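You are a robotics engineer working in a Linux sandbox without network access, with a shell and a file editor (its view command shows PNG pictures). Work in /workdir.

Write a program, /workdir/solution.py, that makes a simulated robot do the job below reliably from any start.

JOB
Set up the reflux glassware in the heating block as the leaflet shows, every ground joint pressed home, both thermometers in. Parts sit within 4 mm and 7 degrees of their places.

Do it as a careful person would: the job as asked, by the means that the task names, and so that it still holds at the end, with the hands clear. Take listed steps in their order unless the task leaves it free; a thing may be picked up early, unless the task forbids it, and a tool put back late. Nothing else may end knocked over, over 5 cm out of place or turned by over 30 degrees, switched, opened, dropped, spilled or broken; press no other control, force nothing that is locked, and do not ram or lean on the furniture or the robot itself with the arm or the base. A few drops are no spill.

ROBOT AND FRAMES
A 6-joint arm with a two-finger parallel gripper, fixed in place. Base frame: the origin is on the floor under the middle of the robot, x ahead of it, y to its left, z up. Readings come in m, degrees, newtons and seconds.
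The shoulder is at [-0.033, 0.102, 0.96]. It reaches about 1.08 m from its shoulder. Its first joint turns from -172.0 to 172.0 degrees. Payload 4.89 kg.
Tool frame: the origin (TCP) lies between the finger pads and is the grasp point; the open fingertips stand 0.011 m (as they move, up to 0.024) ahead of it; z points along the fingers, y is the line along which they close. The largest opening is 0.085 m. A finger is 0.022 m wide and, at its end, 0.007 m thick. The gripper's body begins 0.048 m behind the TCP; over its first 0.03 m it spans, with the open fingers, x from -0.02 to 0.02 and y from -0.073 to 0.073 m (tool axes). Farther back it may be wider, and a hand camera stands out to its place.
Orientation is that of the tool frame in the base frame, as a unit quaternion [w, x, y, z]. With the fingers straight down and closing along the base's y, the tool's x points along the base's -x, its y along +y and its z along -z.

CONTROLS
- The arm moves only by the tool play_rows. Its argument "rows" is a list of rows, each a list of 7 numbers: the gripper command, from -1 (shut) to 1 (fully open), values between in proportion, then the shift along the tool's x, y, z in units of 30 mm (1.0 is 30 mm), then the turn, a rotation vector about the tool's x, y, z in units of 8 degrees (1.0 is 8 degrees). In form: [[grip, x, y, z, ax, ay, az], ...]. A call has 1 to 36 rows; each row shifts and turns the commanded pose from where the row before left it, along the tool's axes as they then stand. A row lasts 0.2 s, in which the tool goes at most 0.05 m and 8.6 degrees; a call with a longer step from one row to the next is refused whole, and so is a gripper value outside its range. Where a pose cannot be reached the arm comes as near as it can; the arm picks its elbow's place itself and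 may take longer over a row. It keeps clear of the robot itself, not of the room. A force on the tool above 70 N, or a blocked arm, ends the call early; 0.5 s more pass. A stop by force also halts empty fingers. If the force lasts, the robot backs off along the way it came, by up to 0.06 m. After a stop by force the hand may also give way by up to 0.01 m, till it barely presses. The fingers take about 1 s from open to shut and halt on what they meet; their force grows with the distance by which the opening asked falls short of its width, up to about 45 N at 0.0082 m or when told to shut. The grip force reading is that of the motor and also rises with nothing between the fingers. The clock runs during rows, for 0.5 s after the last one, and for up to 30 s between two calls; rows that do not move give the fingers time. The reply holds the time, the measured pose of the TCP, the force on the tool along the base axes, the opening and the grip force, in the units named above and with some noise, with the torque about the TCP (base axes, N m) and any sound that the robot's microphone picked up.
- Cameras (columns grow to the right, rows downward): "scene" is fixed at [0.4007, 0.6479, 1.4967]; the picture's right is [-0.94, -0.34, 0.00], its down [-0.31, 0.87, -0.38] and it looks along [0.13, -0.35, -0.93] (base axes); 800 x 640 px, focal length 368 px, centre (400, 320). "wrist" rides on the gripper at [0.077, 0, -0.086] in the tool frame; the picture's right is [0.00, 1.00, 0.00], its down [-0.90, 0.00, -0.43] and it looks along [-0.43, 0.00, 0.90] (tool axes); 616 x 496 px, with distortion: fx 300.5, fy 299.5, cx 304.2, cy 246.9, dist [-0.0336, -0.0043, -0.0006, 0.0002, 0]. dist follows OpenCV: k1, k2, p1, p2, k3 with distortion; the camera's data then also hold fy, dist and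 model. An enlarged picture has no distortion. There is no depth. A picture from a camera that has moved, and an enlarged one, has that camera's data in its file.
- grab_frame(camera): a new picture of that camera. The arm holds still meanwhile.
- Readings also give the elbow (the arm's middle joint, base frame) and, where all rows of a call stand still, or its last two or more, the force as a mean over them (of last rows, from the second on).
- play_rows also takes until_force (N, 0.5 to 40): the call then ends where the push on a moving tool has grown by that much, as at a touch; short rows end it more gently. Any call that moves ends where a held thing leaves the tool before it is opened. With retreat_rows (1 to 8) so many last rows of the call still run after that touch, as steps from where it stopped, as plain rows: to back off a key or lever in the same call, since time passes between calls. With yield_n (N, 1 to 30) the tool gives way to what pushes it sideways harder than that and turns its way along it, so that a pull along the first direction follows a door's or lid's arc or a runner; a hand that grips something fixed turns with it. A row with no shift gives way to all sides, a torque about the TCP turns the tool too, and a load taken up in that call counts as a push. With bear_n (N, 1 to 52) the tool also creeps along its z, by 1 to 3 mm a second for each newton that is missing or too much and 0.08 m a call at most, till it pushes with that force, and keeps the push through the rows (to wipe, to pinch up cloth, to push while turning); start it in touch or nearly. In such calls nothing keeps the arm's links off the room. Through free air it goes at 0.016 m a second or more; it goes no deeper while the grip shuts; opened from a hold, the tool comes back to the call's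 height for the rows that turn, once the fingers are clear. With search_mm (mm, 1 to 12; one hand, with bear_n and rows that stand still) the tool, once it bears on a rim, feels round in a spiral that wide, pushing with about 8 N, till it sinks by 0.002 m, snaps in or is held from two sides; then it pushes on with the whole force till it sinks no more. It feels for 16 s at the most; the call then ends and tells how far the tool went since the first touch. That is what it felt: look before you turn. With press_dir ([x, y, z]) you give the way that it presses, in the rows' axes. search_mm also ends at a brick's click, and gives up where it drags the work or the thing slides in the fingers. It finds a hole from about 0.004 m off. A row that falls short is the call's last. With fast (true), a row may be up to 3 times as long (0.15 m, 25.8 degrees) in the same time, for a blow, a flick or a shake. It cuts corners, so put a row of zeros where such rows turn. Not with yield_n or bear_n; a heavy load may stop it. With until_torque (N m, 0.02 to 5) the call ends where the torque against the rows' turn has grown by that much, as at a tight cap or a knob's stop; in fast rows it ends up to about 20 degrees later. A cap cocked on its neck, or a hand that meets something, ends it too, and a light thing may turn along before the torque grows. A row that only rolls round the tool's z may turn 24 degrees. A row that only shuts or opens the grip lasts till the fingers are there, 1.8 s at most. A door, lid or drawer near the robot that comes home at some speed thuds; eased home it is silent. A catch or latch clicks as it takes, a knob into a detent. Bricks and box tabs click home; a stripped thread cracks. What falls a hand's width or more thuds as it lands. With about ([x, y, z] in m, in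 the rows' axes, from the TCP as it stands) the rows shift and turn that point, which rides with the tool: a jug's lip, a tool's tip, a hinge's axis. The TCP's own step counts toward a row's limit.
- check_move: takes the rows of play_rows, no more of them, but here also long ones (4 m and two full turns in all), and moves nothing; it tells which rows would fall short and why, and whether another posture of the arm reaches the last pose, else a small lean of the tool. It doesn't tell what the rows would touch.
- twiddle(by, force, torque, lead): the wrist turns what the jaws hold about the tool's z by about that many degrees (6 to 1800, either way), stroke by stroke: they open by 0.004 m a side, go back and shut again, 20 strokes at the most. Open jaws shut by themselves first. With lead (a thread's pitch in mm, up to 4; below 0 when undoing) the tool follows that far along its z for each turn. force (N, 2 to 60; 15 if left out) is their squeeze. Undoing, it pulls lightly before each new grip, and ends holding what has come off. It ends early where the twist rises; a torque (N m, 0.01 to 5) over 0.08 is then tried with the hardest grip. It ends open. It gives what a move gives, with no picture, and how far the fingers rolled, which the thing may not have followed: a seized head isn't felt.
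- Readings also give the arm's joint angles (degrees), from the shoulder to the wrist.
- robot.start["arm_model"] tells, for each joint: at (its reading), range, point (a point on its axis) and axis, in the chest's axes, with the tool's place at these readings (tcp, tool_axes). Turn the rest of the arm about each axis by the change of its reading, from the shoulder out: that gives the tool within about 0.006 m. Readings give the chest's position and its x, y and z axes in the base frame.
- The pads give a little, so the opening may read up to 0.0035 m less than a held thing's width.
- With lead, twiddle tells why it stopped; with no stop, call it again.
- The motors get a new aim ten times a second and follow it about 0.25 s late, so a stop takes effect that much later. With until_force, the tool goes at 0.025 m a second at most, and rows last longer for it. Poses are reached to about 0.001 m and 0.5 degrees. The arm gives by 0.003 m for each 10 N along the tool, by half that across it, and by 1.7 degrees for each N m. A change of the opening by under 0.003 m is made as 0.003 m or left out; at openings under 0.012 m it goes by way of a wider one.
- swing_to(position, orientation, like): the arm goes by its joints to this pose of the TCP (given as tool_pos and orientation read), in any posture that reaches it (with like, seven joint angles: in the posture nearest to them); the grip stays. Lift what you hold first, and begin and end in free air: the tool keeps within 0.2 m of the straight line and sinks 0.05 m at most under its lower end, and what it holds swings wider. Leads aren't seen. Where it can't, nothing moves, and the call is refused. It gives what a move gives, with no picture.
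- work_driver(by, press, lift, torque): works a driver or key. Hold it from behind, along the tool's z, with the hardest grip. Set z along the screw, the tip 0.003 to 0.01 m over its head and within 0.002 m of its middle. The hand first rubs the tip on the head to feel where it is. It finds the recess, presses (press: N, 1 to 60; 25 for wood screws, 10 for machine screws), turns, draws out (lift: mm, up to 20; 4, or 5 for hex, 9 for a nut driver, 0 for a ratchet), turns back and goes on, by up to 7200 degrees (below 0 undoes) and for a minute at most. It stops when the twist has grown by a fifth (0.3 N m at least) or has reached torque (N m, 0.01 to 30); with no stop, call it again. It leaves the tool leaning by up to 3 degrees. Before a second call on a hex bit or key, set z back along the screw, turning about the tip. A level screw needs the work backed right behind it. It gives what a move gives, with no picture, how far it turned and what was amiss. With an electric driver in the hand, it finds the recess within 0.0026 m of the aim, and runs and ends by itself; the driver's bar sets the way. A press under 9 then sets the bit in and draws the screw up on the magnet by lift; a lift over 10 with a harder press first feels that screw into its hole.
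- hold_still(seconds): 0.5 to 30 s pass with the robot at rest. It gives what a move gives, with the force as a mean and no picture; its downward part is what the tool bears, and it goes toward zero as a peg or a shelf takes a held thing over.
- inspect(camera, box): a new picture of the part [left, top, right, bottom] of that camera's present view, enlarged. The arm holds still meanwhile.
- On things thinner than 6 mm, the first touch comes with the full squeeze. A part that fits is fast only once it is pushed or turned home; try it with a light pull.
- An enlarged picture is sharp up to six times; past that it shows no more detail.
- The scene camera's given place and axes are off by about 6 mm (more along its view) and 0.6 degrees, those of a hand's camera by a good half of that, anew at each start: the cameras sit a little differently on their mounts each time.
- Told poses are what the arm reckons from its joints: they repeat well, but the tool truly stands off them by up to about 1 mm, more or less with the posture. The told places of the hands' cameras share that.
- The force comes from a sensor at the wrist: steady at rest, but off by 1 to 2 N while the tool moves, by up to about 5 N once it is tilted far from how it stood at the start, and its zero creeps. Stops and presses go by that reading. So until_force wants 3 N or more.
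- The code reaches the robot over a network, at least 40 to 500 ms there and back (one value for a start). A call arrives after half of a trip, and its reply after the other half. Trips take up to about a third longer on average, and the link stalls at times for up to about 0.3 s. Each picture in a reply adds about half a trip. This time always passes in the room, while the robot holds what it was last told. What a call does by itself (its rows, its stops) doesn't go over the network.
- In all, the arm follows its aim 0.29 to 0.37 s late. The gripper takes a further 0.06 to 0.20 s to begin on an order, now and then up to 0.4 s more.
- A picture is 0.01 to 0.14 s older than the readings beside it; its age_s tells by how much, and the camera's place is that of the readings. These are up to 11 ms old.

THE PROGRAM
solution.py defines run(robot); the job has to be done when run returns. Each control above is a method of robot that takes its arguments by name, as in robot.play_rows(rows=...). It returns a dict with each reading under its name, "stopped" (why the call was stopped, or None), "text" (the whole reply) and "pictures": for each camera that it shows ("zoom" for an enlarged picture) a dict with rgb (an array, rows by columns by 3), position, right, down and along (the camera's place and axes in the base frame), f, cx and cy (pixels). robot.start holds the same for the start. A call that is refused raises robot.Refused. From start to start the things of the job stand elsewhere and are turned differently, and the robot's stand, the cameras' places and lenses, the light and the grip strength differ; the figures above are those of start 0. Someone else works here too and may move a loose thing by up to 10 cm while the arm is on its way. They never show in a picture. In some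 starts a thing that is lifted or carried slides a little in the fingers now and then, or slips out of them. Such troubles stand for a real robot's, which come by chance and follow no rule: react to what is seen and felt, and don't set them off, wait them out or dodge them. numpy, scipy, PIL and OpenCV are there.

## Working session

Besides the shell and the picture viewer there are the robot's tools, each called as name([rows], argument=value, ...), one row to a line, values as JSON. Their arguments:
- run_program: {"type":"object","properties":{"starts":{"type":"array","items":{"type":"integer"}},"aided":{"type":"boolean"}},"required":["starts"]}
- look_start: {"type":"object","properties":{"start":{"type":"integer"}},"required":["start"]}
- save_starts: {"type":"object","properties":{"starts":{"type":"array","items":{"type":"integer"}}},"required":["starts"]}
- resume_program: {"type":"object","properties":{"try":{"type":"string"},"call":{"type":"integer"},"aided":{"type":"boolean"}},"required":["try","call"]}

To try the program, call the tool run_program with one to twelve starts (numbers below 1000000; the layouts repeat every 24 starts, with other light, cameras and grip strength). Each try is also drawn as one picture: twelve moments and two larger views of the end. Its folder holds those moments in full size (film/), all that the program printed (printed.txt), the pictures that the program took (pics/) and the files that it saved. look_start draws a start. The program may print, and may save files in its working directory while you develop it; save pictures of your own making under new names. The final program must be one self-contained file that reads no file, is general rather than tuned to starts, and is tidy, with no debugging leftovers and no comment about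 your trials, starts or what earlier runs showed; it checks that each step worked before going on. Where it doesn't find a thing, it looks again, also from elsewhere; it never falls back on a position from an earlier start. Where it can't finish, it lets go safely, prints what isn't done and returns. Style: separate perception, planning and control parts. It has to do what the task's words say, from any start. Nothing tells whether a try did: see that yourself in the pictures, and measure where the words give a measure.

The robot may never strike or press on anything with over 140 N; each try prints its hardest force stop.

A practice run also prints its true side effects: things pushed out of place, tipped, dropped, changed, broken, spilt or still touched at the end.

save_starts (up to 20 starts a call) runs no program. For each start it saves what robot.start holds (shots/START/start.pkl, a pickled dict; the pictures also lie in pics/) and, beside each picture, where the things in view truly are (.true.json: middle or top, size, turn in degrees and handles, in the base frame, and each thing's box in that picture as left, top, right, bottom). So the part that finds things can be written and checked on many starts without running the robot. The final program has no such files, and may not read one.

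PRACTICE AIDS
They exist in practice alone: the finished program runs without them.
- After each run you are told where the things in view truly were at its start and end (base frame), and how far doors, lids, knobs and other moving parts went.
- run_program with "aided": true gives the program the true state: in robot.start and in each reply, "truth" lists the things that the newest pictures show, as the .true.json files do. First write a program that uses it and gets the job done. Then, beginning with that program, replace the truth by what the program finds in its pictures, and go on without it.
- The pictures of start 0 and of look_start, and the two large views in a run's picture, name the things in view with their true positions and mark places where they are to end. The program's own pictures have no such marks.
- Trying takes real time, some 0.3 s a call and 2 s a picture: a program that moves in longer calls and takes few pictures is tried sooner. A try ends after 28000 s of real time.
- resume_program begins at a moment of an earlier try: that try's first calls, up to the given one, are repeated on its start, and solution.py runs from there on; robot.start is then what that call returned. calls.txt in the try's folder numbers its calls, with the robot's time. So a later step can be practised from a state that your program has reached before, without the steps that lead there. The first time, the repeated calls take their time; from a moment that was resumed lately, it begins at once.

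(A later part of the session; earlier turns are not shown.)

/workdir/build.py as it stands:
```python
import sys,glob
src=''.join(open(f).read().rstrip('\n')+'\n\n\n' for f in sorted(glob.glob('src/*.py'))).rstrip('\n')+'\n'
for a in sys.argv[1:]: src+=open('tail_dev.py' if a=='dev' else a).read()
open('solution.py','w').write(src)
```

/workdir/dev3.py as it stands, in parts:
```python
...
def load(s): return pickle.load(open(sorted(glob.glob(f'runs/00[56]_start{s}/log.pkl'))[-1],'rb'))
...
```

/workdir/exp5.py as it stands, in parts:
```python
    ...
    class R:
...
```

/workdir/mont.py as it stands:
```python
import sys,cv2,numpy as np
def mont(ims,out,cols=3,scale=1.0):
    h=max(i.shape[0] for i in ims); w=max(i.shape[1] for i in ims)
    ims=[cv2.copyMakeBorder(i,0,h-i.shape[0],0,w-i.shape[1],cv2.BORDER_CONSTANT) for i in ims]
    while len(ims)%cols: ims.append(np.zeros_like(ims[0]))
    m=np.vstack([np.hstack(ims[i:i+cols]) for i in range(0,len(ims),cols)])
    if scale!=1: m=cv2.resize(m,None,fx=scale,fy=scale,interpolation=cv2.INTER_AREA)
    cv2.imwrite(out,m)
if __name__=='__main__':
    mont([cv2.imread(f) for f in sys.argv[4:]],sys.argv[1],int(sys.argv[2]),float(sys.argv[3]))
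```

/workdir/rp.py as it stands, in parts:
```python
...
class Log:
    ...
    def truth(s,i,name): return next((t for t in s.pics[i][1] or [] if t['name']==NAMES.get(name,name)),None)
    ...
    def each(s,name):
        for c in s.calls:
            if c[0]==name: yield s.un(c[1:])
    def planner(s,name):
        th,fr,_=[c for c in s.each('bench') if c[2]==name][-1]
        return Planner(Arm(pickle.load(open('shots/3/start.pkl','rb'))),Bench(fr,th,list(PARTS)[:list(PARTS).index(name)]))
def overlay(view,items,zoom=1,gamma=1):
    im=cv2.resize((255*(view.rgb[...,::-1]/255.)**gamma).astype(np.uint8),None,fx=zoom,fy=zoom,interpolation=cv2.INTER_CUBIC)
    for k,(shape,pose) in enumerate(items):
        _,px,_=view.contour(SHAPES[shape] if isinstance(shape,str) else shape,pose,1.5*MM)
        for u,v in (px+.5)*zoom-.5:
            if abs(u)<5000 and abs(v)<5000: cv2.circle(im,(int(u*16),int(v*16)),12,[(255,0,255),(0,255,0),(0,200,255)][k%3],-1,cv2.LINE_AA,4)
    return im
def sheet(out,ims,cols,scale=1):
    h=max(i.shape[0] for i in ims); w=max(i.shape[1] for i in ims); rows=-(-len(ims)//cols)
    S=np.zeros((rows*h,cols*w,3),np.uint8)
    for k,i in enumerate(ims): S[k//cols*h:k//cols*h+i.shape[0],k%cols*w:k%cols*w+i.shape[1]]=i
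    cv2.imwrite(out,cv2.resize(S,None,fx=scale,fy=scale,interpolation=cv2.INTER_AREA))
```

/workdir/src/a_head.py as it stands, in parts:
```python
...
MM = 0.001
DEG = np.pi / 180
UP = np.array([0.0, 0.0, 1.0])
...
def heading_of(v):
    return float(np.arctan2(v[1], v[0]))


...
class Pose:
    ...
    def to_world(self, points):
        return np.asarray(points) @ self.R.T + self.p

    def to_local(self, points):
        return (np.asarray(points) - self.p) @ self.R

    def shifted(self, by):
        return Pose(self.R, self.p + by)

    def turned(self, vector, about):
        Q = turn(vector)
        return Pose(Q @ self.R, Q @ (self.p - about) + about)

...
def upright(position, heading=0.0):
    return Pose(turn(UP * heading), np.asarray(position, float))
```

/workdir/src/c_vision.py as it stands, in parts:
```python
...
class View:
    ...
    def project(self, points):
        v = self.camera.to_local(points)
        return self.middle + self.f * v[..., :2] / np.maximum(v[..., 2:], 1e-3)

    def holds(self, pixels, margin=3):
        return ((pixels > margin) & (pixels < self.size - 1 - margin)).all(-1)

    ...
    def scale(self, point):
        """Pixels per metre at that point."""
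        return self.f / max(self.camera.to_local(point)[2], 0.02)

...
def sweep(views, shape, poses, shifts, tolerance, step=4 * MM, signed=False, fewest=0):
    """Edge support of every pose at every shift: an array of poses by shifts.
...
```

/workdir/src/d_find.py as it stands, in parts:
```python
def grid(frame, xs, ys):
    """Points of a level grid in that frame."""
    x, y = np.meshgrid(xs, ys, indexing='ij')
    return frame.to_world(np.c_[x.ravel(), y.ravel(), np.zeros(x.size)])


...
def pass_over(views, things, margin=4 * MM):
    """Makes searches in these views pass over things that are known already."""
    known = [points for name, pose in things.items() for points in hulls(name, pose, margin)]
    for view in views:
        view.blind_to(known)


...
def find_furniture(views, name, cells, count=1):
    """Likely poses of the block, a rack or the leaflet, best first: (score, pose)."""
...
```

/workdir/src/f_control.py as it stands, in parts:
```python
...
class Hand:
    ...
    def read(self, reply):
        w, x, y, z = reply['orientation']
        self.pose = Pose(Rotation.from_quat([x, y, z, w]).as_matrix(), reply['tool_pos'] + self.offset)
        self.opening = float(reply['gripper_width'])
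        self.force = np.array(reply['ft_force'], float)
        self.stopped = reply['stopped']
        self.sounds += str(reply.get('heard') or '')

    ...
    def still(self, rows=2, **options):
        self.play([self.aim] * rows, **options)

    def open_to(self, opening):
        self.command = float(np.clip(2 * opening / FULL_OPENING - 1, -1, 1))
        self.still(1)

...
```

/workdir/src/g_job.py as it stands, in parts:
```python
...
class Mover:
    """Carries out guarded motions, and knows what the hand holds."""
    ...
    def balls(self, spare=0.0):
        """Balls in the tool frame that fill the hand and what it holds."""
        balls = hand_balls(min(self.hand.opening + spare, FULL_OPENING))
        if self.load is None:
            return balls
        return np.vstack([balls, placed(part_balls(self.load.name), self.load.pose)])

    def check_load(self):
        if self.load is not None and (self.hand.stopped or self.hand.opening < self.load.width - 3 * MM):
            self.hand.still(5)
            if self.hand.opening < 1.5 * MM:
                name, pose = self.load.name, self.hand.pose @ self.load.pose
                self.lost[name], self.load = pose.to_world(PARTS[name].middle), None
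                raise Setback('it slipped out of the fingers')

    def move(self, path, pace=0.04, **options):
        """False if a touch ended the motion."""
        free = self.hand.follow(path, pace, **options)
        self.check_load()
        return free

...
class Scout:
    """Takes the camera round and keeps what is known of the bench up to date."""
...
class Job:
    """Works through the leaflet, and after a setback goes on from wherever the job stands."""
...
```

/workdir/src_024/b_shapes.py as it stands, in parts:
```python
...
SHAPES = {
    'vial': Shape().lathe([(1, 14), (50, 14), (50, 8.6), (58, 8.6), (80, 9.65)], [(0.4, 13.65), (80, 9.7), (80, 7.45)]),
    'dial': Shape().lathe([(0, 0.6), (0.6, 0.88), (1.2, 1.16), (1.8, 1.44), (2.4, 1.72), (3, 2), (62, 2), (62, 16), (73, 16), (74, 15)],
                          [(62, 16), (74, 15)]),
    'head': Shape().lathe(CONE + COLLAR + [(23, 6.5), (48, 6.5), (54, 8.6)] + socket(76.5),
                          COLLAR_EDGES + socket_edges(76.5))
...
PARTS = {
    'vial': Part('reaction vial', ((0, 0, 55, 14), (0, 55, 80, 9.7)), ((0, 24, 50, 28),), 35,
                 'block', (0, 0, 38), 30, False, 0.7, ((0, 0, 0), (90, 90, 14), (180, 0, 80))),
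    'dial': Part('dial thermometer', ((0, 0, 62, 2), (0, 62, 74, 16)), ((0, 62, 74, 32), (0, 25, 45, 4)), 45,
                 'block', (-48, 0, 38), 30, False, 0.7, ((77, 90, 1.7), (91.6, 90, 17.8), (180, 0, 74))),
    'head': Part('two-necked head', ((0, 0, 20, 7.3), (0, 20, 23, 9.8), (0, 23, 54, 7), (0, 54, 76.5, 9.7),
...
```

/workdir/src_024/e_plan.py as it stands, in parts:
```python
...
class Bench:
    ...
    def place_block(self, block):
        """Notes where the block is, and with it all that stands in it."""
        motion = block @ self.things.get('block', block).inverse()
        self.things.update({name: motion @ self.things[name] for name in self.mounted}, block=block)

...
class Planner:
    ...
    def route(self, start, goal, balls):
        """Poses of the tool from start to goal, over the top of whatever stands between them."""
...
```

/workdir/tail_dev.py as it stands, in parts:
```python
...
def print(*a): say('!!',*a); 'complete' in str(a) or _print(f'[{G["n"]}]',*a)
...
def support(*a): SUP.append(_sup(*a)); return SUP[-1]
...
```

```bash
cd /workdir && grep -n "" runs/023_start10/verbose.txt | sed -n '/== condenser/,$p' | cut -c1-175 | head -70; grep -B8 -A14 "slipped" runs/022_start7/verbose.txt | cut -c1-160
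```

```text
96:[241 p88 ] == condenser clock 508 cpu 72
97:[245 p90 ]    refine condenser 0.91 err [-0.1 -0.3  0.1] tilt 0.2/0 0.1s
98:[245 p90 ]    grasp_to_mount condenser cost 0.0 lean 0 open 14 3.2s
99:[250 p91 ]    close_on [0.5 0.2 0. ] w 25.9 F [0.4 0.2 0.6] 0.0s
100:[254 p92 ]    find_stack lean [0.1 0.2] yaw 1.0 stem err [ 0.   1.  -0.3] tilt 0.2/0 0.4s
101:[254 p92 ]    report condenser 0.56 0.60 [ 0.1  0.7 -0.3] 0.0s
102:[256 p94 ]    find_in_hand condenser d [-0.5  0.3  3.8] [ 0.3 -0.3 -0. ] prior err [ 0.4  0.5 18.7] tilt 0.4/0 post err [ 0.3  0.3 22.5] tilt 0.2/0 0.7s
103:[260 p94 ]    move touch(4) to seat [ 0.  -0.  23.2] F [0.6 0.6 0.9] w 25.2 0.0s
104:[262 p95 ]    find_stack lean [-0.2  0. ] yaw 0.5 stem err [ 0.1  1.1 -0.4] tilt 0.2/0 0.3s
105:[262 p95 ]    report condenser 0.54 0.56 [ 0.3  0.4 -0.1] 0.0s
106:[264 p97 ]    find_in_hand condenser d [-0.   0.5  0.2] [ 0.6 -0.4 -0. ] prior err [-0.3 -0.6 18.7] tilt 0.4/0 post err [ 0.  -0.4 18.9] tilt 0.5/0 0.5s
107:[268 p97 ]    move touch(4) to seat [-0.6 -0.4 19.8] F [0.7 0.4 0.8] w 25.2 0.0s
108:[270 p98 ]    find_stack lean [-0. -0.] yaw 0.8 stem err [ 0.2 -0.3 -0.4] tilt 0.0/0 0.4s
109:[270 p98 ]    report condenser 0.59 0.59 [-0.  -0.2 -0.1] 0.0s
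110:[272 p100]    find_in_hand condenser d [-1.5  0.3  0.5] [ 0.3 -1.1 -0. ] prior err [-0.5 -0.3 18.4] tilt 0.9/1 post err [-0.7 -0.7 18.9] tilt 0.5/1 0.5s
111:[279 p100]    move touch(4) to seat [-0.1  0.5 19.6] F [0.4 0.3 0.5] w 25.2 0.0s
112:[281 p101]    find_stack lean [-0.5  0.3] yaw 0.2 stem err [ 0.7  1.5 -0.4] tilt 0.6/0 0.5s
113:[281 p101]    report condenser 0.54 0.55 [-0.4  0.4 -0. ] 0.0s
114:[283 p103]    find_in_hand condenser d [0.  0.4 0.4] [ 0.6 -0.  -0. ] prior err [-0.2  0.3 18.3] tilt 1.1/1 post err [-0.   0.2 18.7] tilt 1.1/1 0.5s
115:[290 p103]    move touch(4) to seat [ 1.9  0.4 19.7] F [0.7 0.6 1.1] w 25.2 0.0s
116:[292 p104]    find_stack lean [-0.3  0.2] yaw -1.1 stem err [ 1.1  1.1 -0.4] tilt 0.4/0 0.5s
117:[292 p104]    report condenser 0.54 0.64 [ 0.8 -0.7 -0.1] 0.0s
118:[294 p106]    find_in_hand condenser d [-0.1  0.2  0.5] [ 0.3  0.  -0. ] prior err [-0.4  0.1 18.6] tilt 1.0/1 post err [-0.5  0.1 19.1] tilt 0.7/1 0.6s
119:[298 p106]    move touch(4) to seat [ 0.7 -0.4 20. ] F [0.3 0.7 0.7] w 25.2 0.0s
120:[299 p106] !! Setback with the air condenser: it does not go into its place.
121:[304 p106]    move touch(3) to seat [-259.8  204.4 -118.6] F [-0.7  0.7 -3.3] w 25.2 0.0s
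122:[311 p108]    place_block err [ 0.2 -0.4 -0.2] tilt 0.0/0 yaw 44.5/45.0 0.0s
123:[311 p108]    find_stack lean [-0.3  0.1] yaw -1.3 stem err [ 1.4  0.2 -0.4] tilt 0.4/0 0.9s
124:[311 p108] == condenser clock 650 cpu 85
125:[313 p109]    find_on_bench condenser 0.19 0.12 0.10 err [-31.4 -19.6  44.3] tilt 180.0/90 0.2s
126:[315 p110]    unknown_spots 2 0.0s
127:[319 p112]    find_on_bench condenser 0.52 0.34 0.10 err [-0.1 -0.8 -0.2] tilt 90.0/90 0.6s
128:[321 p113]    find_on_bench condenser 0.62 0.45 0.22 err [-0.1 -0.7 -0.2] tilt 90.0/90 0.3s
129:[323 p114]    refine condenser 0.00 err [-4.2 63.3 -0.2] tilt 90.0/90 0.1s
130:[325 p115]    unknown_spots 5 0.1s
131:[335 p120]    find_on_bench condenser 0.38 0.32 0.28 err [-28.4  20.4  -0.2] tilt 90.0/90 1.1s
132:[351 p128]    unknown_spots 6 0.4s
133:[363 p134]    find_on_bench condenser 0.54 0.36 0.28 err [-0.1 -0.9 -0.2] tilt 90.0/90 1.3s
134:[365 p135]    find_on_bench condenser 0.56 0.33 0.24 err [-0.6 -0.4 -0.2] tilt 90.0/90 0.3s
135:[365 p135] !! Setback with the air condenser: it was not found.
136:[381 p143]    find_all_furniture ['leaflet', 'block', 'low rack', 'high rack'] 17.5s
137:[381 p143]    place_block err [ 0.5 -0.6 -0.2] tilt 0.0/0 yaw 44.7/45.0 0.0s
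138:[394 p149]    calibrate [-0.8 -1.4 -3.7] [ 0.3 -0.  -0.1] z 0.7399 err [ 0.  -0.5  0.1] tilt 0.0/0 yaw 44.6/45.0 0.76 0.72 0.76 0.68 0.84 0.70 0.9s
139:[394 p149]    place_block err [ 0.  -0.5  0.1] tilt 0.0/0 yaw 44.6/45.0 0.0s
140:[394 p149]    unknown_spots 8 0.1s
141:[410 p157]    find_on_bench tube 0.75 0.67 0.60 0.45 err [ 0.7 -0.6  0.6] tilt 90.0/90 4.6s
142:[414 p159]    place_block err [ 0.  -0.8  0.1] tilt 0.0/0 yaw 44.6/45.0 0.0s
143:[414 p159]    find_stack lean [-0.1  0. ] yaw -1.3 stem err [ 1.   0.2 -0.4] tilt 0.1/0 1.3s
144:[414 p159] == condenser clock 894 cpu 141
145:[418 p161]    refine condenser 0.00 err [158.2  -0.3  58.3] tilt 0.6/90 0.1s
146:[420 p162]    unknown_spots 2 0.1s
147:[424 p164]    find_on_bench condenser 0.39 0.32 0.28 err [-28.5  21.1   0.1] tilt 90.0/90 1.2s
148:[426 p165]    unknown_spots 1 0.1s
149:[428 p166]    find_on_bench condenser 0.35 0.29 0.22 err [-23.4  16.6   0.1] tilt 90.0/90 0.7s
150:[444 p174]    unknown_spots 3 0.6s
151:[450 p177]    find_on_bench condenser 0.47 0.26 0.24 err [-0.  -0.8  0. ] tilt 90.0/90 1.3s
152:[452 p178]    find_on_bench condenser 0.61 0.39 0.30 err [ 0.  -0.6  0. ] tilt 90.0/90 0.4s
153:[454 p179]    refine condenser 0.63 err [-0.  -0.6  0. ] tilt 90.0/90 0.2s
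154:[454 p179]    grasp_to_mount condenser cost 0.3 lean 38 open 14 1.5s
155:[459 p180]    close_on [-0.1 -0.5  0.1] w 25.2 F [-0.7  0.8 -1.8] 0.0s
156:[462 p181]    find_stack lean [0.  0.1] yaw -1.0 stem err [ 1.2  0.5 -0.5] tilt 0.1/0 0.7s
157:[462 p181]    report condenser 0.67 0.69 [ 0.2  0.5 -0.2] 0.0s
158:[464 p183]    find_in_hand condenser d [ 0.2 -0.1  0.7] [-0.1  0.1  0.1] prior err [ 0.   0.1 -1.1] tilt 0.5/0 post err [ 0.1  0.2 -0.5] tilt 0.3/0 1.2s
159:[469 p183]    move touch(4) to seat [0.1 0.3 1.1] F [2.3 0.2 1.1] w 25.2 0.0s
160:[470 p183]    heard snap
161:[481 p189]    place_block err [ 0.4 -0.4  0. ] tilt 0.0/0 yaw 44.6/45.0 0.0s
162:[481 p189]    find_stack lean [0.7 1.2] yaw -2.5 condenser err [-0.1 -0.3  0.5] tilt 1.4/1 2.8s
163:[481 p189] ABSENT next:
164:[481 p189]    find_in_seat tube 0.12 proud -1.5 err [141.9 -66.6 254.2] tilt 1.4/90 0.1s
165:[481 p189]    find_in_seat condenser 0.52 proud -0.0 err [-0.1 -0.3  0.5] tilt 1.4/1 0.1s
[113 p46 ]    place_block err [ 0.3 -0.4 -0.2] tilt 0.0/0 yaw 97.4/97.0 0.0s
[113 p46 ]    find_stack lean [0.3 0.3] yaw 50.0 vial err [ 0.4 -0.6 -0.7] tilt 0.5/0 0.2s
[113 p46 ]    find_in_seat dial 1.20 proud 0.3 side [-0.6  0.2] err [-0.5  0.   0.1] tilt 2.8/3 0.0s
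[113 p46 ] == head clock 252 cpu 68
[115 p47 ]    find_on_bench head 1.29 0.37 0.36 0.29 err [-0.2  0.3  0.3] tilt 90.0/90 yaw -50.7/-51.0 0.4s
[117 p48 ]    refine head 1.31 err [-0.2  0.3  0.3] tilt 90.0/90 yaw -50.6/-51.0 0.2s
[117 p48 ]    grasp_to_mount head cost 1.0 lean 38 open 14 0.6s
[122 p49 ]    close_on [ 0.4 -0.1 -0.1] w 19.1 F [ 1.   0.6 -0.1] 0.0s
[124 p49 ] !! two-necked head: it slipped out of the fingers
[124 p49 ] == head clock 279 cpu 71
[127 p50 ]    unknown_spots 2 0.1s
[131 p52 ]    find_on_bench head 1.17 0.66 0.58 0.55 err [-0.6  0.3  0.3] tilt 90.0/90 yaw -50.7/-51.0 2.1s
[133 p53 ]    find_on_bench head 1.14 0.45 0.44 0.34 err [-0.5  0.6  0.3] tilt 90.0/90 yaw -50.7/-51.0 0.4s
[135 p54 ]    refine head 0.03 err [-44.5  61.6   0.3] tilt 90.0/90 yaw -50.6/-82.0 0.2s
[137 p55 ]    find_on_bench head 0.45 0.40 0.27 0.23 err [-245.8   91.7    0.3] tilt 90.0/90 yaw 48.9/-82.0 0.2s
[139 p56 ]    find_on_bench head 0.48 0.36 0.28 0.28 err [-262.2  107.6    0.3] tilt 90.0/90 yaw 47.4/-82.0 0.2s
[141 p57 ]    find_on_bench head 0.29 0.21 0.16 0.15 err [-25.   42.4   0.3] tilt 90.0/90 yaw 99.8/-82.0 0.3s
[157 p65 ]    unknown_spots 10 0.4s
[177 p75 ]    find_on_bench head 0.96 0.96 0.56 0.46 err [-0.2 -0.4  0.3] tilt 90.0/90 yaw -82.4/-82.0 7.2s
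[179 p76 ]    find_on_bench head 1.15 0.55 0.47 0.38 err [-0.1 -0.7  0.3] tilt 90.0/90 yaw -81.1/-82.0 0.5s
[181 p77 ]    refine head 1.22 err [-0.5 -0.7  0.3] tilt 90.0/90 yaw -82.0/-82.0 0.2s
[181 p77 ]    grasp_to_mount head cost 1.3 lean 38 open 14 0.6s
[186 p78 ]    close_on [0.7 0.2 0.1] w 18.7 F [1.7 0.  1.2] 0.0s
```

```bash
cd /workdir && cat > e6.py <<'E'
exec(open('rp.py').read())
L=Log('023_start10')
a,k,r=[c for c in L.each('refine') if c[0][1]=='condenser'][-1]
pose=r[1]; H=pose.to_world(PARTS['condenser'].middle)
ims=[]
for v in a[0]:
    c=v.project(H); r_=int(0.065*v.scale(H)); x,y=c.astype(int)
    print(support([v],SHAPES['condenser'],pose))
    for src in (v.rgb[...,::-1],overlay(v,[('condenser',pose)])):
        ims.append(cv2.resize(cv2.copyMakeBorder(src,300,300,300,300,0)[y+300-r_:y+300+r_,x+300-r_:x+300+r_],(400,400),interpolation=cv2.INTER_CUBIC))
sheet('v/h48.png',ims,4)
E
python e6.py
```

```text
0.48594756398225586
0.4666315972993368
```

View /workdir/v/h48.png

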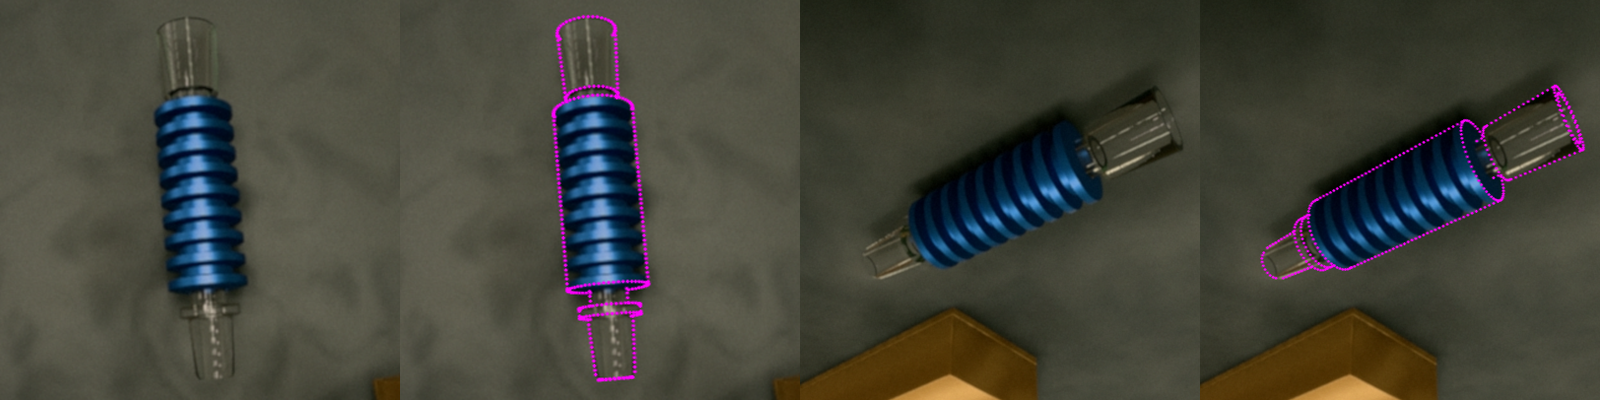

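```bash
cd /workdir && cat > faults.py <<'E'

# ---------------- fault injection (development only)
FAULTS=set()
def drop(m,when):
    if m.load is not None and (m.load.name,when) in FAULTS:
        FAULTS.discard((m.load.name,when)); print('FAULT',m.load.name,when)
        m.hand.open_to(m.load.width+0.012); m.hand.still(3); m.hand.open_to(0); m.check_load()
_lift=Mover.lift
def lift(s,name,grasp): _lift(s,name,grasp); drop(s,'lift')
Mover.lift=lift
_rc=Scout.regard_carrier
def rc(s,name,touched): drop(s.mover,'hover'); return _rc(s,name,touched)
Scout.regard_carrier=rc
_go=Mover.go
def go(s,goal):
    if s.load is not None and (s.load.name,'carry') in FAULTS:
        path=s.planner.route(s.hand.aim,goal,s.balls(2*MM))
        k=next(i for i,p in enumerate(path) if np.linalg.norm((p.p-goal.p)[:2])<0.5*np.linalg.norm((path[0].p-goal.p)[:2]))
        s.move(path[:k+1]); drop(s,'carry')
    return _go(s,goal)
Mover.go=go
_m2=Job.mount
def mount2(s,name):
    if (name,'block') in FAULTS:
        FAULTS.discard((name,'block')); print('FAULT block belief')
        b=s.bench.things['block']; s.bench.place_block(b.turned(UP*0.3,b.p).shifted([0.04,-0.045,0]))
    return _m2(s,name)
Job.mount=mount2
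_run2=run
def run(robot):
    b=next(t['centre'] for t in robot.start['truth'] if t['name']=='heating block')
    key=min(PLAN,key=lambda k:np.hypot(k[0]-b[0],k[1]-b[1]))
    FAULTS.update(PLAN[key]); _run2(robot)
E
python - <<'E'
import json,glob
for s in range(12):
    t=json.load(open(glob.glob(f'/workdir/shots/{s}/**/*scene*.true.json',recursive=True)[0]))
    t=t if isinstance(t,list) else t.get('things',t)
    print(s,[x['centre'][:2] for x in t if x['name']=='heating block'])
E
```

```text
0 [[0.509, 0.442]]
1 [[0.606, 0.464]]
2 [[0.751, 0.187]]
3 [[0.467, 0.508]]
4 [[0.62, 0.619]]
5 [[0.632, 0.429]]
6 [[0.639, 0.394]]
7 [[0.732, 0.527]]
8 [[0.51, 0.455]]
9 [[0.564, 0.602]]
10 [[0.558, 0.432]]
11 [[0.553, 0.439]]
```

```bash
cd /workdir && cat > plan.py <<'E'
PLAN={(0.751,0.187):[('vial','hover'),('adapter','hover'),('tube','hover')],
(0.467,0.508):[('dial','hover'),('condenser','hover'),('head','block')],
(0.62,0.619):[('head','hover'),('stem','lift')],
(0.639,0.394):[('vial','carry'),('stem','hover'),('condenser','lift')]}
E
python build.py dev faults.py plan.py
```

```text
(no output)
```

run_program(starts=[74,51,52,54], aided=true)

```text
start 74: the program ran to its end; ended at 844 s after 320 calls; force stops 0; side effects: none; picture: runs/029_start74/film.png
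truly, at the start (base frame, m): heating block middle [0.751, 0.187, 0.759], turned -80.0 degrees; reaction vial middle [0.616, 0.479, 0.78], turned -7.0 degrees; stem thermometer middle [0.815, 0.329, 0.831], turned -31.0 degrees; dial thermometer middle [0.93, 0.248, 0.757], turned 164.0 degrees; two-necked head middle [0.52, 0.468, 0.749], turned 36.0 degrees; thermometer adapter middle [0.432, 0.421, 0.751], turned -44.0 degrees; air condenser middle [0.512, 0.761, 0.811], turned -62.0 degrees; drying tube middle [0.397, 0.647, 0.75], turned -150.0 degrees; glassware stand middle [0.538, 0.713, 0.757], turned -62.0 degrees
truly, at the end (base frame, m): heating block middle [0.751, 0.187, 0.759], turned -80.0 degrees; reaction vial middle [0.752, 0.186, 0.788], turned 158.0 degrees; stem thermometer middle [0.753, 0.184, 0.862], turned -119.0 degrees; dial thermometer middle [0.742, 0.234, 0.785], turned 17.0 degrees; two-necked head middle [0.756, 0.163, 0.849], turned -81.0 degrees; thermometer adapter middle [0.753, 0.183, 0.885], turned 87.0 degrees; air condenser middle [0.76, 0.14, 0.927], turned -54.0 degrees; drying tube middle [0.761, 0.137, 1.003], turned 79.0 degrees
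[67] FAULT vial hover
[71] Setback with the reaction vial: it slipped out of the fingers.
[179] FAULT adapter hover
[183] Setback with the thermometer adapter: it slipped out of the fingers.
[277] FAULT tube hover
[281] Setback with the drying tube: it slipped out of the fingers.
[320] snaps 4 END mounted 7 clock 844 cpu 204 rss 475

start 51: the program ran to its end; ended at 1204 s after 500 calls; force stops 0; side effects: none; picture: runs/029_start51/film.png
truly, at the start (base frame, m): heating block middle [0.467, 0.508, 0.759], turned 12.0 degrees; reaction vial middle [0.614, 0.288, 0.78], turned -63.0 degrees; stem thermometer middle [0.861, 0.386, 0.831], turned -56.0 degrees; dial thermometer middle [0.838, 0.194, 0.75], turned -53.0 degrees; two-necked head middle [0.701, 0.23, 0.749], turned -162.0 degrees; thermometer adapter middle [0.539, 0.414, 0.751], turned 68.0 degrees; air condenser middle [0.447, 0.78, 0.811], turned -58.0 degrees; drying tube middle [0.736, 0.537, 0.75], turned -126.0 degrees
truly, at the end (base frame, m): heating block middle [0.467, 0.508, 0.759], turned 12.0 degrees; reaction vial middle [0.467, 0.508, 0.788], turned -41.0 degrees; stem thermometer middle [0.47, 0.508, 0.862], turned -23.0 degrees; dial thermometer middle [0.419, 0.498, 0.785], turned 75.0 degrees; two-necked head middle [0.49, 0.512, 0.849], turned 11.0 degrees; thermometer adapter middle [0.471, 0.508, 0.885], turned 88.0 degrees; air condenser middle [0.513, 0.516, 0.927], turned 23.0 degrees; drying tube middle [0.516, 0.516, 1.004], turned 120.0 degrees
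[183] FAULT dial hover
[187] Setback with the dial thermometer: it slipped out of the fingers.
[194] FAULT block belief
[206] Setback with the two-necked head: what it goes into is not where it was.
[217] Setback with the bench: the heating block is not where it was.
[381] FAULT condenser hover
[417]    STOPPED stopped in row 2: the held thing left the tool; the commanded pose is now the me
[417] Setback with the air condenser: it slipped out of the fingers.
[500] snaps 4 END mounted 7 clock 1204 cpu 297 rss 540

start 52: the program ran to its end; ended at 1279 s after 524 calls; force stops 0; side effects: none; picture: runs/029_start52/film.png
truly, at the start (base frame, m): heating block middle [0.62, 0.619, 0.759], turned 15.0 degrees; reaction vial middle [0.412, 0.667, 0.78], turned 71.0 degrees; stem thermometer middle [0.661, 0.299, 0.831], turned -75.0 degrees; dial thermometer middle [0.717, 0.573, 0.75], turned 63.0 degrees; two-necked head middle [0.498, 0.404, 0.749], turned 55.0 degrees; thermometer adapter middle [0.368, 0.862, 0.751], turned -31.0 degrees; air condenser middle [0.456, 0.824, 0.811], turned -53.0 degrees; drying tube middle [0.512, 0.534, 0.75], turned -128.0 degrees
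truly, at the end (base frame, m): heating block middle [0.62, 0.619, 0.759], turned 15.0 degrees; reaction vial middle [0.621, 0.619, 0.788], turned -121.0 degrees; stem thermometer middle [0.623, 0.62, 0.862], turned -41.0 degrees; dial thermometer middle [0.575, 0.606, 0.785], turned 103.0 degrees; two-necked head middle [0.642, 0.625, 0.849], turned 15.0 degrees; thermometer adapter middle [0.623, 0.62, 0.885], turned -159.0 degrees; air condenser middle [0.665, 0.631, 0.927], turned -108.0 degrees; drying tube middle [0.666, 0.631, 1.004], turned 172.0 degrees
[112] Setback with the two-necked head: it slipped out of the fingers.
[134] FAULT head hover
[138] Setback with the two-necked head: it slipped out of the fingers.
[278] FAULT stem lift
[282] Setback with the stem thermometer: it slipped out of the fingers.
[347] Setback with the stem thermometer: it was not found.
[524] snaps 4 END mounted 7 clock 1279 cpu 294 rss 568

start 54: the program ran to its end; ended at 1312 s after 492 calls; force stops 0; side effects: none; picture: runs/029_start54/film.png
truly, at the start (base frame, m): heating block middle [0.639, 0.394, 0.759], turned 173.0 degrees; reaction vial middle [0.474, 0.574, 0.78], turned 112.0 degrees; stem thermometer middle [0.815, 0.219, 0.831], turned -46.0 degrees; dial thermometer middle [0.958, 0.299, 0.75], turned -167.0 degrees; two-necked head middle [0.69, 0.605, 0.749], turned 106.0 degrees; thermometer adapter middle [0.615, 0.707, 0.751], turned -83.0 degrees; air condenser middle [0.496, 0.657, 0.811], turned -35.0 degrees; drying tube middle [0.443, 0.479, 0.75], turned -21.0 degrees; glassware stand middle [0.801, 0.235, 0.765], turned -46.0 degrees
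truly, at the end (base frame, m): heating block middle [0.639, 0.394, 0.759], turned 173.0 degrees; reaction vial middle [0.638, 0.394, 0.788], turned -159.0 degrees; stem thermometer middle [0.636, 0.394, 0.862], turned 122.0 degrees; dial thermometer middle [0.686, 0.389, 0.785], turned -108.0 degrees; two-necked head middle [0.615, 0.397, 0.849], turned 172.0 degrees; thermometer adapter middle [0.635, 0.394, 0.885], turned -82.0 degrees; air condenser middle [0.592, 0.4, 0.927], turned 132.0 degrees; drying tube middle [0.59, 0.401, 1.004], turned -177.0 degrees
[53] FAULT vial carry
[57] Setback with the reaction vial: it slipped out of the fingers.
[259] FAULT stem hover
[260]    heard thud
[263] Setback with the stem thermometer: it slipped out of the fingers.
[280] FAULT condenser lift
[284] Setback with the air condenser: it slipped out of the fingers.
[365] Setback with the air condenser: it was not found.
[492] snaps 4 END mounted 7 clock 1311 cpu 271 rss 555
```

```bash
cd /workdir && f(){ grep -v "place_block\|regard_carrier\|find_stack" runs/$1/verbose.txt | awk -v a=$2 -v b=$3 '{n=substr($0,2,3)+0; if(n>=a&&n<=b)print}' | cut -c1-165; }; f 029_start51 60 184; echo ......; f 029_start51 380 440
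```

```text
[ 61 p30 ]    find_on_bench vial 0.98 0.93 0.91 0.88 err [224.5 308.  -26.4] tilt 90.0/0 1.5s
[ 63 p31 ]    find_on_bench vial 0.44 0.41 0.14 0.12 err [223.4 306.9 -26.4] tilt 90.0/0 0.4s
[ 65 p32 ]    find_on_bench vial 0.43 0.34 0.11 0.08 err [224.8 304.9 -26.4] tilt 90.0/0 0.6s
[ 65 p32 ]    refine vial 0.41 err [224.7 305.  -26.4] tilt 90.0/0 0.1s
[ 67 p33 ]    find_on_bench vial 0.41 0.36 0.13 0.10 err [295.8 353.3 -26.4] tilt 90.0/0 0.3s
[ 69 p34 ]    find_on_bench vial 0.10 0.09 0.09 0.09 err [282.3 330.6  -0.4] tilt 180.0/0 0.5s
[ 69 p34 ]    refine vial -0.03 err [282.4 330.8  -0.4] tilt 180.0/0 0.1s
[ 69 p34 ]    refine vial 0.20 err [263.  331.5 -26.4] tilt 90.0/0 0.1s
[ 69 p34 ]    refine vial -0.19 err [299.4 337.6  -0.4] tilt 0.0/0 0.1s
[ 69 p34 ]    refine vial 0.22 err [272.  337.1 -26.4] tilt 90.0/0 0.1s
[ 71 p35 ]    unknown_spots 8 0.1s
[ 99 p49 ]    find_on_bench vial 0.22 0.22 0.22 0.22 err [-252.1  709.5  -26.4] tilt 90.0/0 6.8s
[115 p57 ]    unknown_spots 7 0.6s
[144 p71 ]    find_on_bench vial 1.00 0.99 0.57 0.51 err [ 0.2 -0.6 -0.4] tilt 0.0/0 6.2s
[146 p72 ]    find_on_bench vial 1.09 0.68 0.32 0.30 err [ 0.  -0.2 -0.4] tilt 0.0/0 0.4s
[148 p73 ]    refine vial 1.04 err [ 0.  -0.1 -0.4] tilt 0.0/0 0.2s
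[148 p73 ]    grasp_to_mount vial cost 0.0 lean 0 open 14 3.6s
[151 p74 ]    still_there vial True 1.08 0.1s
[153 p74 ]    close_on [-0.4  0.5  0.1] w 28.0 F [ 0.1 -0.7 -0.5] 0.0s
[158 p77 ]    find_in_hand vial d [-0.3 -0.1  0.1] [-0.4 -0.   0. ] prior err [-0.2 -0.  -1.1] tilt 0.1/0 post err [-0.5 -0.2 -1. ] tilt 0.3/0 0.6s
[163 p77 ]    move touch(4) to seat [0.1 0.2 0.5] F [ 0.4 -0.5 -0.2] w 28.0 0.0s
[172 p81 ]    find_in_seat vial 1.01 proud 0.3 err [-0.5 -0.1 -0.5] tilt 0.2/0 0.0s
[172 p81 ] == dial clock 476 cpu 136 rss 438
[174 p82 ]    find_on_bench dial 1.04 0.76 0.45 0.43 err [-0.3  0.9 -0.4] tilt 77.0/77 0.4s
[176 p83 ]    refine dial 1.12 err [-0.3  0.8 -0.4] tilt 77.0/77 0.2s
[176 p83 ]    grasp_to_mount dial cost 0.0 lean 32 open 14 1.9s
[179 p84 ]    still_there dial True 1.21 0.2s
[181 p84 ]    close_on [-0.1 -0.4  0.2] w 31.2 F [-0.3 -1.3 -2.4] 0.0s
[183 p84 ] !! FAULT dial hover
......
[381 p155] !! FAULT condenser hover
[388 p158]    find_in_hand condenser d [-1.1 -0.5 -6.2] [-0.7 -0.1  0. ] prior err [-7.7  2.5 43.5] tilt 0.5/2 post err [-6.8  2.  37.3] tilt 1.1/2 1.7s
[391 p158]    heard snap
[400 p158]    move touch(4) to seat [-1.3 -0.3 25.8] F [ 1.6 -0.6  2.2] w 18.0 0.0s
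[405 p161]    find_in_hand condenser d [  1.3   0.2 -12.1] [ 0.5 -6.  -0. ] prior err [-9.1  2.4 43.5] tilt 0.5/2 post err [-3.6  2.  31. ] tilt 6.3/2 1.5s
[417 p161] !!    STOPPED stopped in row 2: the held thing left the tool; the commanded pose is now the me
[417 p161] !! Setback with the air condenser: it slipped out of the fingers.
[424 p165]    find_in_seat condenser 1.13 proud 0.1 err [-0.6  0.1 -0.2] tilt 2.4/2 0.1s
[427 p165]    move touch(4)  F [ 0.6 -0.6 -0.3] w 0.0 0.0s
[428 p165]    move touch(25)  F [-0.1 -0.8  1.6] w 0.0 0.0s
[429 p165]    move touch(35)  F [-0.1 -0.7  2.3] w 0.0 0.0s
[430 p165]    press_from_above condenser 0.6s
[437 p169]    find_in_seat condenser 1.10 proud 0.1 err [-0.5  0.5 -0.3] tilt 2.4/2 0.1s
```

```bash
cd /workdir && f(){ grep -v "place_block\|regard_carrier\|find_stack" runs/$1/verbose.txt | awk -v a=$2 -v b=$3 '{n=substr($0,2,3)+0; if(n>=a&&n<=b)print}' | cut -c1-165; }; f 029_start52 278 440; echo ......; f 029_start54 280 430
```

```text
[278 p100] !! FAULT stem lift
[282 p100] !! Setback with the stem thermometer: it slipped out of the fingers.
[287 p102] == stem clock 692 cpu 151 rss 386
[289 p103]    unknown_spots 0 0.1s
[291 p104]    unknown_spots 3 0.1s
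[303 p110]    find_on_bench stem 0.45 0.37 0.37 0.35 err [ 244.4 -346.1  -85.8] tilt 88.3/3 4.7s
[305 p111]    find_on_bench stem 0.43 0.41 err [ 269.  -320.8  -85.8] tilt 88.3/3 0.3s
[307 p112]    find_on_bench stem 0.32 0.32 err [ 241.  -348.7  -85.8] tilt 88.3/3 0.3s
[307 p112]    refine stem 0.32 err [ 241.  -348.7  -85.8] tilt 88.3/3 0.1s
[307 p112]    refine stem 0.32 err [ 267.1 -322.7  -85.8] tilt 88.3/3 0.1s
[323 p120]    unknown_spots 3 0.6s
[335 p126]    find_on_bench stem 0.49 0.48 0.42 0.41 err [ 483.3 -109.4  -85.8] tilt 88.3/3 6.5s
[337 p127]    find_on_bench stem 0.42 0.38 err [ 470.6 -124.5  -85.8] tilt 88.3/3 0.4s
[339 p128]    find_on_bench stem 0.33 0.31 err [ 477.2 -111.5  -85.8] tilt 88.3/3 0.6s
[339 p128]    refine stem 0.32 err [ 477.3 -111.1  -85.8] tilt 88.3/3 0.1s
[339 p128]    refine stem 0.29 err [ 463.2 -127.4  -85.8] tilt 88.3/3 0.1s
[341 p129]    find_on_bench stem 0.50 0.48 err [ 405.  -185.7  -85.8] tilt 88.3/3 0.3s
[343 p130]    find_on_bench stem 0.34 0.33 err [ 382.5 -207.4  -85.8] tilt 88.3/3 0.6s
[343 p130]    refine stem 0.35 err [ 382.4 -207.6  -85.8] tilt 88.3/3 0.1s
[343 p130]    refine stem 0.33 err [ 379.5 -210.5  -85.8] tilt 88.3/3 0.1s
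[345 p131]    find_on_bench stem 0.41 0.32 err [ 242.8 -347.3  -85.8] tilt 88.3/3 0.4s
[347 p132]    find_on_bench stem 0.30 0.26 err [ 241.  -349.   -85.8] tilt 88.3/3 0.6s
[347 p132]    refine stem 0.31 err [ 240.5 -349.5  -85.8] tilt 88.3/3 0.1s
[347 p132]    refine stem 0.26 err [ 249.3 -340.8  -85.8] tilt 88.3/3 0.1s
[347 p132] !! Setback with the stem thermometer: it was not found.
[363 p140]    find_all_furniture ['leaflet', 'block', 'low rack', 'high rack'] 19.4s
[376 p146]    calibrate [-1.3  5.1 -1.2] [-0.  -0.4  0. ] z 0.7392 err [-0.4 -0.5 -0.4] tilt 0.0/0 yaw 14.6/15.0 0.76 0.78 0.72 0.66 0.82 0.71 1.1s
[376 p146]    unknown_spots 11 0.1s
[398 p157]    find_on_bench tube 1.06 0.62 0.57 0.41 err [-0.9 -0.2  0.1] tilt 90.0/90 5.8s
[402 p159] == stem clock 1023 cpu 243 rss 519
[406 p161]    refine stem 1.04 err [-0.7 -0.6 -0.8] tilt 2.9/3 0.1s
[406 p161]    grasp_to_mount stem cost 0.0 lean 0 open 14 4.4s
[409 p162]    still_there stem True 0.99 0.1s
[411 p162]    close_on [-0.5  0.4 -0.6] w 13.5 F [-1.7  0.4 -0.9] 0.0s
[416 p165]    find_in_hand stem d [ 0.1 -0.3  0. ] [-0.  -0.1  0. ] prior err [-1.  -0.6 -0.6] tilt 0.4/1 post err [-0.8 -0.8 -0.6] tilt 0.4/1 1.7s
[424 p165]    move touch(4) to seat [ 0.1 -0.5 -0.5] F [-1.2  0.7 -0.2] w 13.5 0.0s
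[433 p169]    find_in_seat stem 0.96 proud -0.1 err [-0.3 -0.1 -0.2] tilt 0.1/0 0.1s
[433 p169] == condenser clock 1096 cpu 256 rss 519
[437 p171]    refine condenser 1.35 err [-0.3 -0.5 -0.2] tilt 0.3/0 0.1s
[437 p171]    grasp_to_mount condenser cost 0.8 lean 12 open 14 0.6s
[440 p172]    still_there condenser True 1.38 0.1s
......
[280 p87 ] !! FAULT condenser lift
[284 p87 ] !! Setback with the air condenser: it slipped out of the fingers.
[289 p89 ] == condenser clock 782 cpu 141 rss 361
[291 p90 ]    unknown_spots 0 0.1s
[293 p91 ]    unknown_spots 7 0.1s
[321 p105]    find_on_bench condenser 0.38 0.25 0.24 0.21 err [-31.8   3.  -13.6] tilt 180.0/0 16.2s
[337 p113]    unknown_spots 8 0.5s
[365 p127]    find_on_bench condenser 0.09 0.09 0.06 err [-40.8 -21.7 -58.1] tilt 90.0/0 2.3s
[365 p127] !! Setback with the air condenser: it was not found.
[381 p135]    find_all_furniture ['leaflet', 'block', 'low rack', 'high rack'] 19.0s
[394 p141]    calibrate [ 0.5  4.8 -0.5] [0.  0.3 0.2] z 0.7399 err [-0.4  0.1  0.1] tilt 0.0/0 yaw 172.6/173.0 0.81 0.73 0.70 0.59 0.75 0.70 0.9s
[394 p141]    unknown_spots 6 0.1s
[407 p147]    find_on_bench tube 0.93 0.91 0.90 0.89 err [ 0.5 -0.2  0.6] tilt 90.0/90 2.9s
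[411 p149] == condenser clock 1128 cpu 229 rss 481
[415 p151]    refine condenser 1.24 err [-0.4  0.7  0.4] tilt 0.3/0 0.1s
[415 p151]    grasp_to_mount condenser cost 0.0 lean 0 open 14 4.0s
[418 p152]    still_there condenser True 1.42 0.1s
[420 p152]    close_on [-0.7  0.2 -0.2] w 25.6 F [-1.  -0.1  0.6] 0.0s
[425 p155]    find_in_hand condenser d [-0.1 -0.1  0.1] [ 0.2  0.  -0. ] prior err [ 0.3  0.7 -0. ] tilt 0.2/1 post err [0.5 1.  0.1] tilt 0.3/1 1.3s
[430 p155]    move touch(4) to seat [-0.3  0.3  1.2] F [-1.1  0.1  0.3] w 25.6 0.0s
```

```bash
cd /workdir && head -12 runs/029_start51/verbose.txt | cut -c1-165; cat > e6.py <<'E'
exec(open('rp.py').read())
L=Log('029_start51')
a,k,r=next(L.each('find_all_furniture'))
views=a[0]; print(a[1].p)
t=next((L.truth(i,'leaflet') for i in range(len(L.pics)) if L.truth(i,'leaflet')),None); print(t['centre'],t['yaw'])
pass_over(views,{})
far = grid(a[1], np.arange(0.38, 0.72, 0.006), np.arange(-0.48, 0.48, 0.006))
print([(s,p.p,heading_of(p.R[:,0])/DEG) for s,p in find_furniture(views,'leaflet',far,3)])
T=upright([*t['centre'][:2],0.74],t['yaw']*DEG)
print(sweep(views,SHAPES['leaflet'],[T],np.zeros((1,3)),3*MM,12*MM,True))
sheet('v/p49.png',[overlay(v,[('leaflet',T)]+([('leaflet',r['leaflet'])] if 'leaflet' in r else [])) for v in views[4:]],4,0.6)
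E
python e6.py
```

```text
[ 16 p8  ]    find_all_furniture ['leaflet', 'block', 'low rack', 'high rack'] 13.3s
[ 16 p8  ]    place_block err [-1.9 -2.   0.1] tilt 0.0/0 yaw 12.1/12.0 0.0s
[ 29 p14 ]    calibrate [ 1.4 -0.3 -0.7] [0.  0.1 0.2] z 0.7395 err [-0.4 -0.2 -0.4] tilt 0.0/0 yaw 12.0/12.0 0.97 0.97 0.96 0.94 0.98 0.96 1.1s
[ 29 p14 ]    place_block err [-0.4 -0.2 -0.4] tilt 0.0/0 yaw 12.0/12.0 0.0s
[ 29 p14 ]    unknown_spots 9 0.1s
[ 47 p23 ]    find_on_bench vial 1.09 1.06 1.06 0.96 err [223.  309.  -26.4] tilt 90.0/0 8.2s
[ 47 p23 ]    find_on_bench dial 1.10 0.81 0.69 0.64 err [-0.1  0.4 -0.4] tilt 77.0/77 13.6s
[ 47 p23 ]    find_on_bench head 1.09 1.04 0.67 0.54 err [0.1 0.  0.1] tilt 90.0/90 yaw -161.7/-162.0 16.6s
[ 47 p23 ]    find_on_bench adapter 1.05 0.72 0.68 err [ 0.   0.6 -0.3] tilt 90.0/90 0.8s
[ 47 p23 ]    find_on_bench tube 0.95 0.71 0.66 0.63 err [-0.5 -0.   0.1] tilt 90.0/90 3.4s
[ 47 p23 ] == vial clock 106 cpu 71 rss 350
[ 49 p24 ]    find_on_bench vial 0.44 0.42 0.28 0.13 err [223.3 307.  -26.4] tilt 90.0/0 0.3s
[0.39 0.39 0.74]
[0.776, 0.792, 0.873] -57.0
[(0.656668484210968, array([0.77, 0.8 , 0.74]), -56.63300813199246), (0.4796946346759796, array([0.77, 0.8 , 0.74]), -56.68376638523543), (0.4774809777736664, array([0.78, 0.79, 0.74]), -56.614378970632444)]
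[[0.82]]
```

View /workdir/v/p49.png

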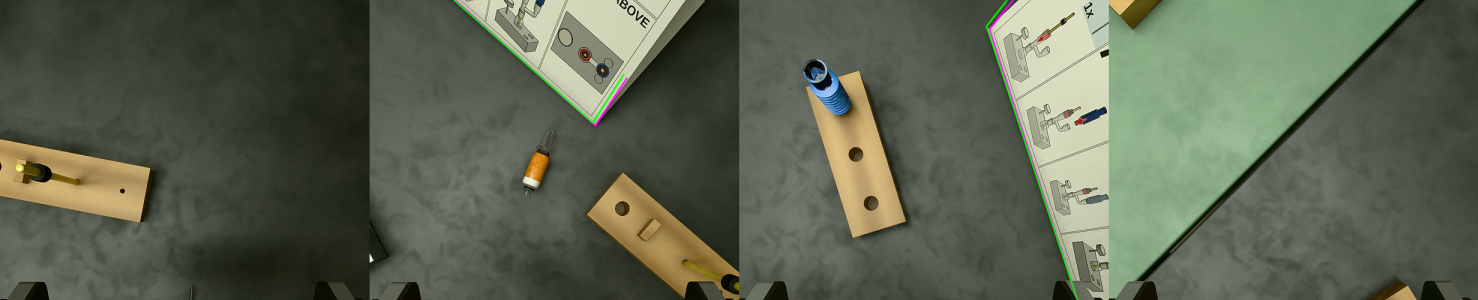

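```bash
cd /workdir && cat > e6.py <<'E'
exec(open('rp.py').read())
for d in sorted(glob.glob('runs/02[79]*')):
    L=Log(d)
    th,fr,_=next(L.each('bench'))
    t=next((L.truth(i,'leaflet') for i in range(len(L.pics)) if L.truth(i,'leaflet')),None)
    print(d,th['leaflet'].to_local(t['centre'])[:2]/MM,heading_of(th['leaflet'].R[:,0])/DEG-t['yaw'])
L=Log('029_start51')
a,k,r=next(L.each('find_on_bench'))
views,name,cells,things=a[:4]; pass_over(views,things,3*MM)
P=r[0][1]; ims=[]
for v in views:
    if v.holds(v.project(P.p),-30):
        im=overlay(v,[('vial',P),('leaflet',things['leaflet'])]); im[v.heeded==0]//=2; ims.append(im)
sheet('v/p49.png',ims,3,0.7)
E
python e6.py
```

```text
runs/027_start29 [-0.22 -0.4 ] -0.4740813143524747
runs/027_start31 [ 0.16 -2.64] -0.006020675782558271
runs/027_start48 [ 8.31 -0.07] 0.1361856425343504
runs/027_start49 [ 1.25 -4.64] 1.2561743823695046
runs/029_start51 [ 7.32 -1.88] 0.2278638338129042
runs/029_start52 [-0.8 -5.2] -0.4252594876985327
runs/029_start54 [10.87 -2.84] -0.3500953487487237
runs/029_start74 [ 5.21 -0.86] 0.49733231964652447
```

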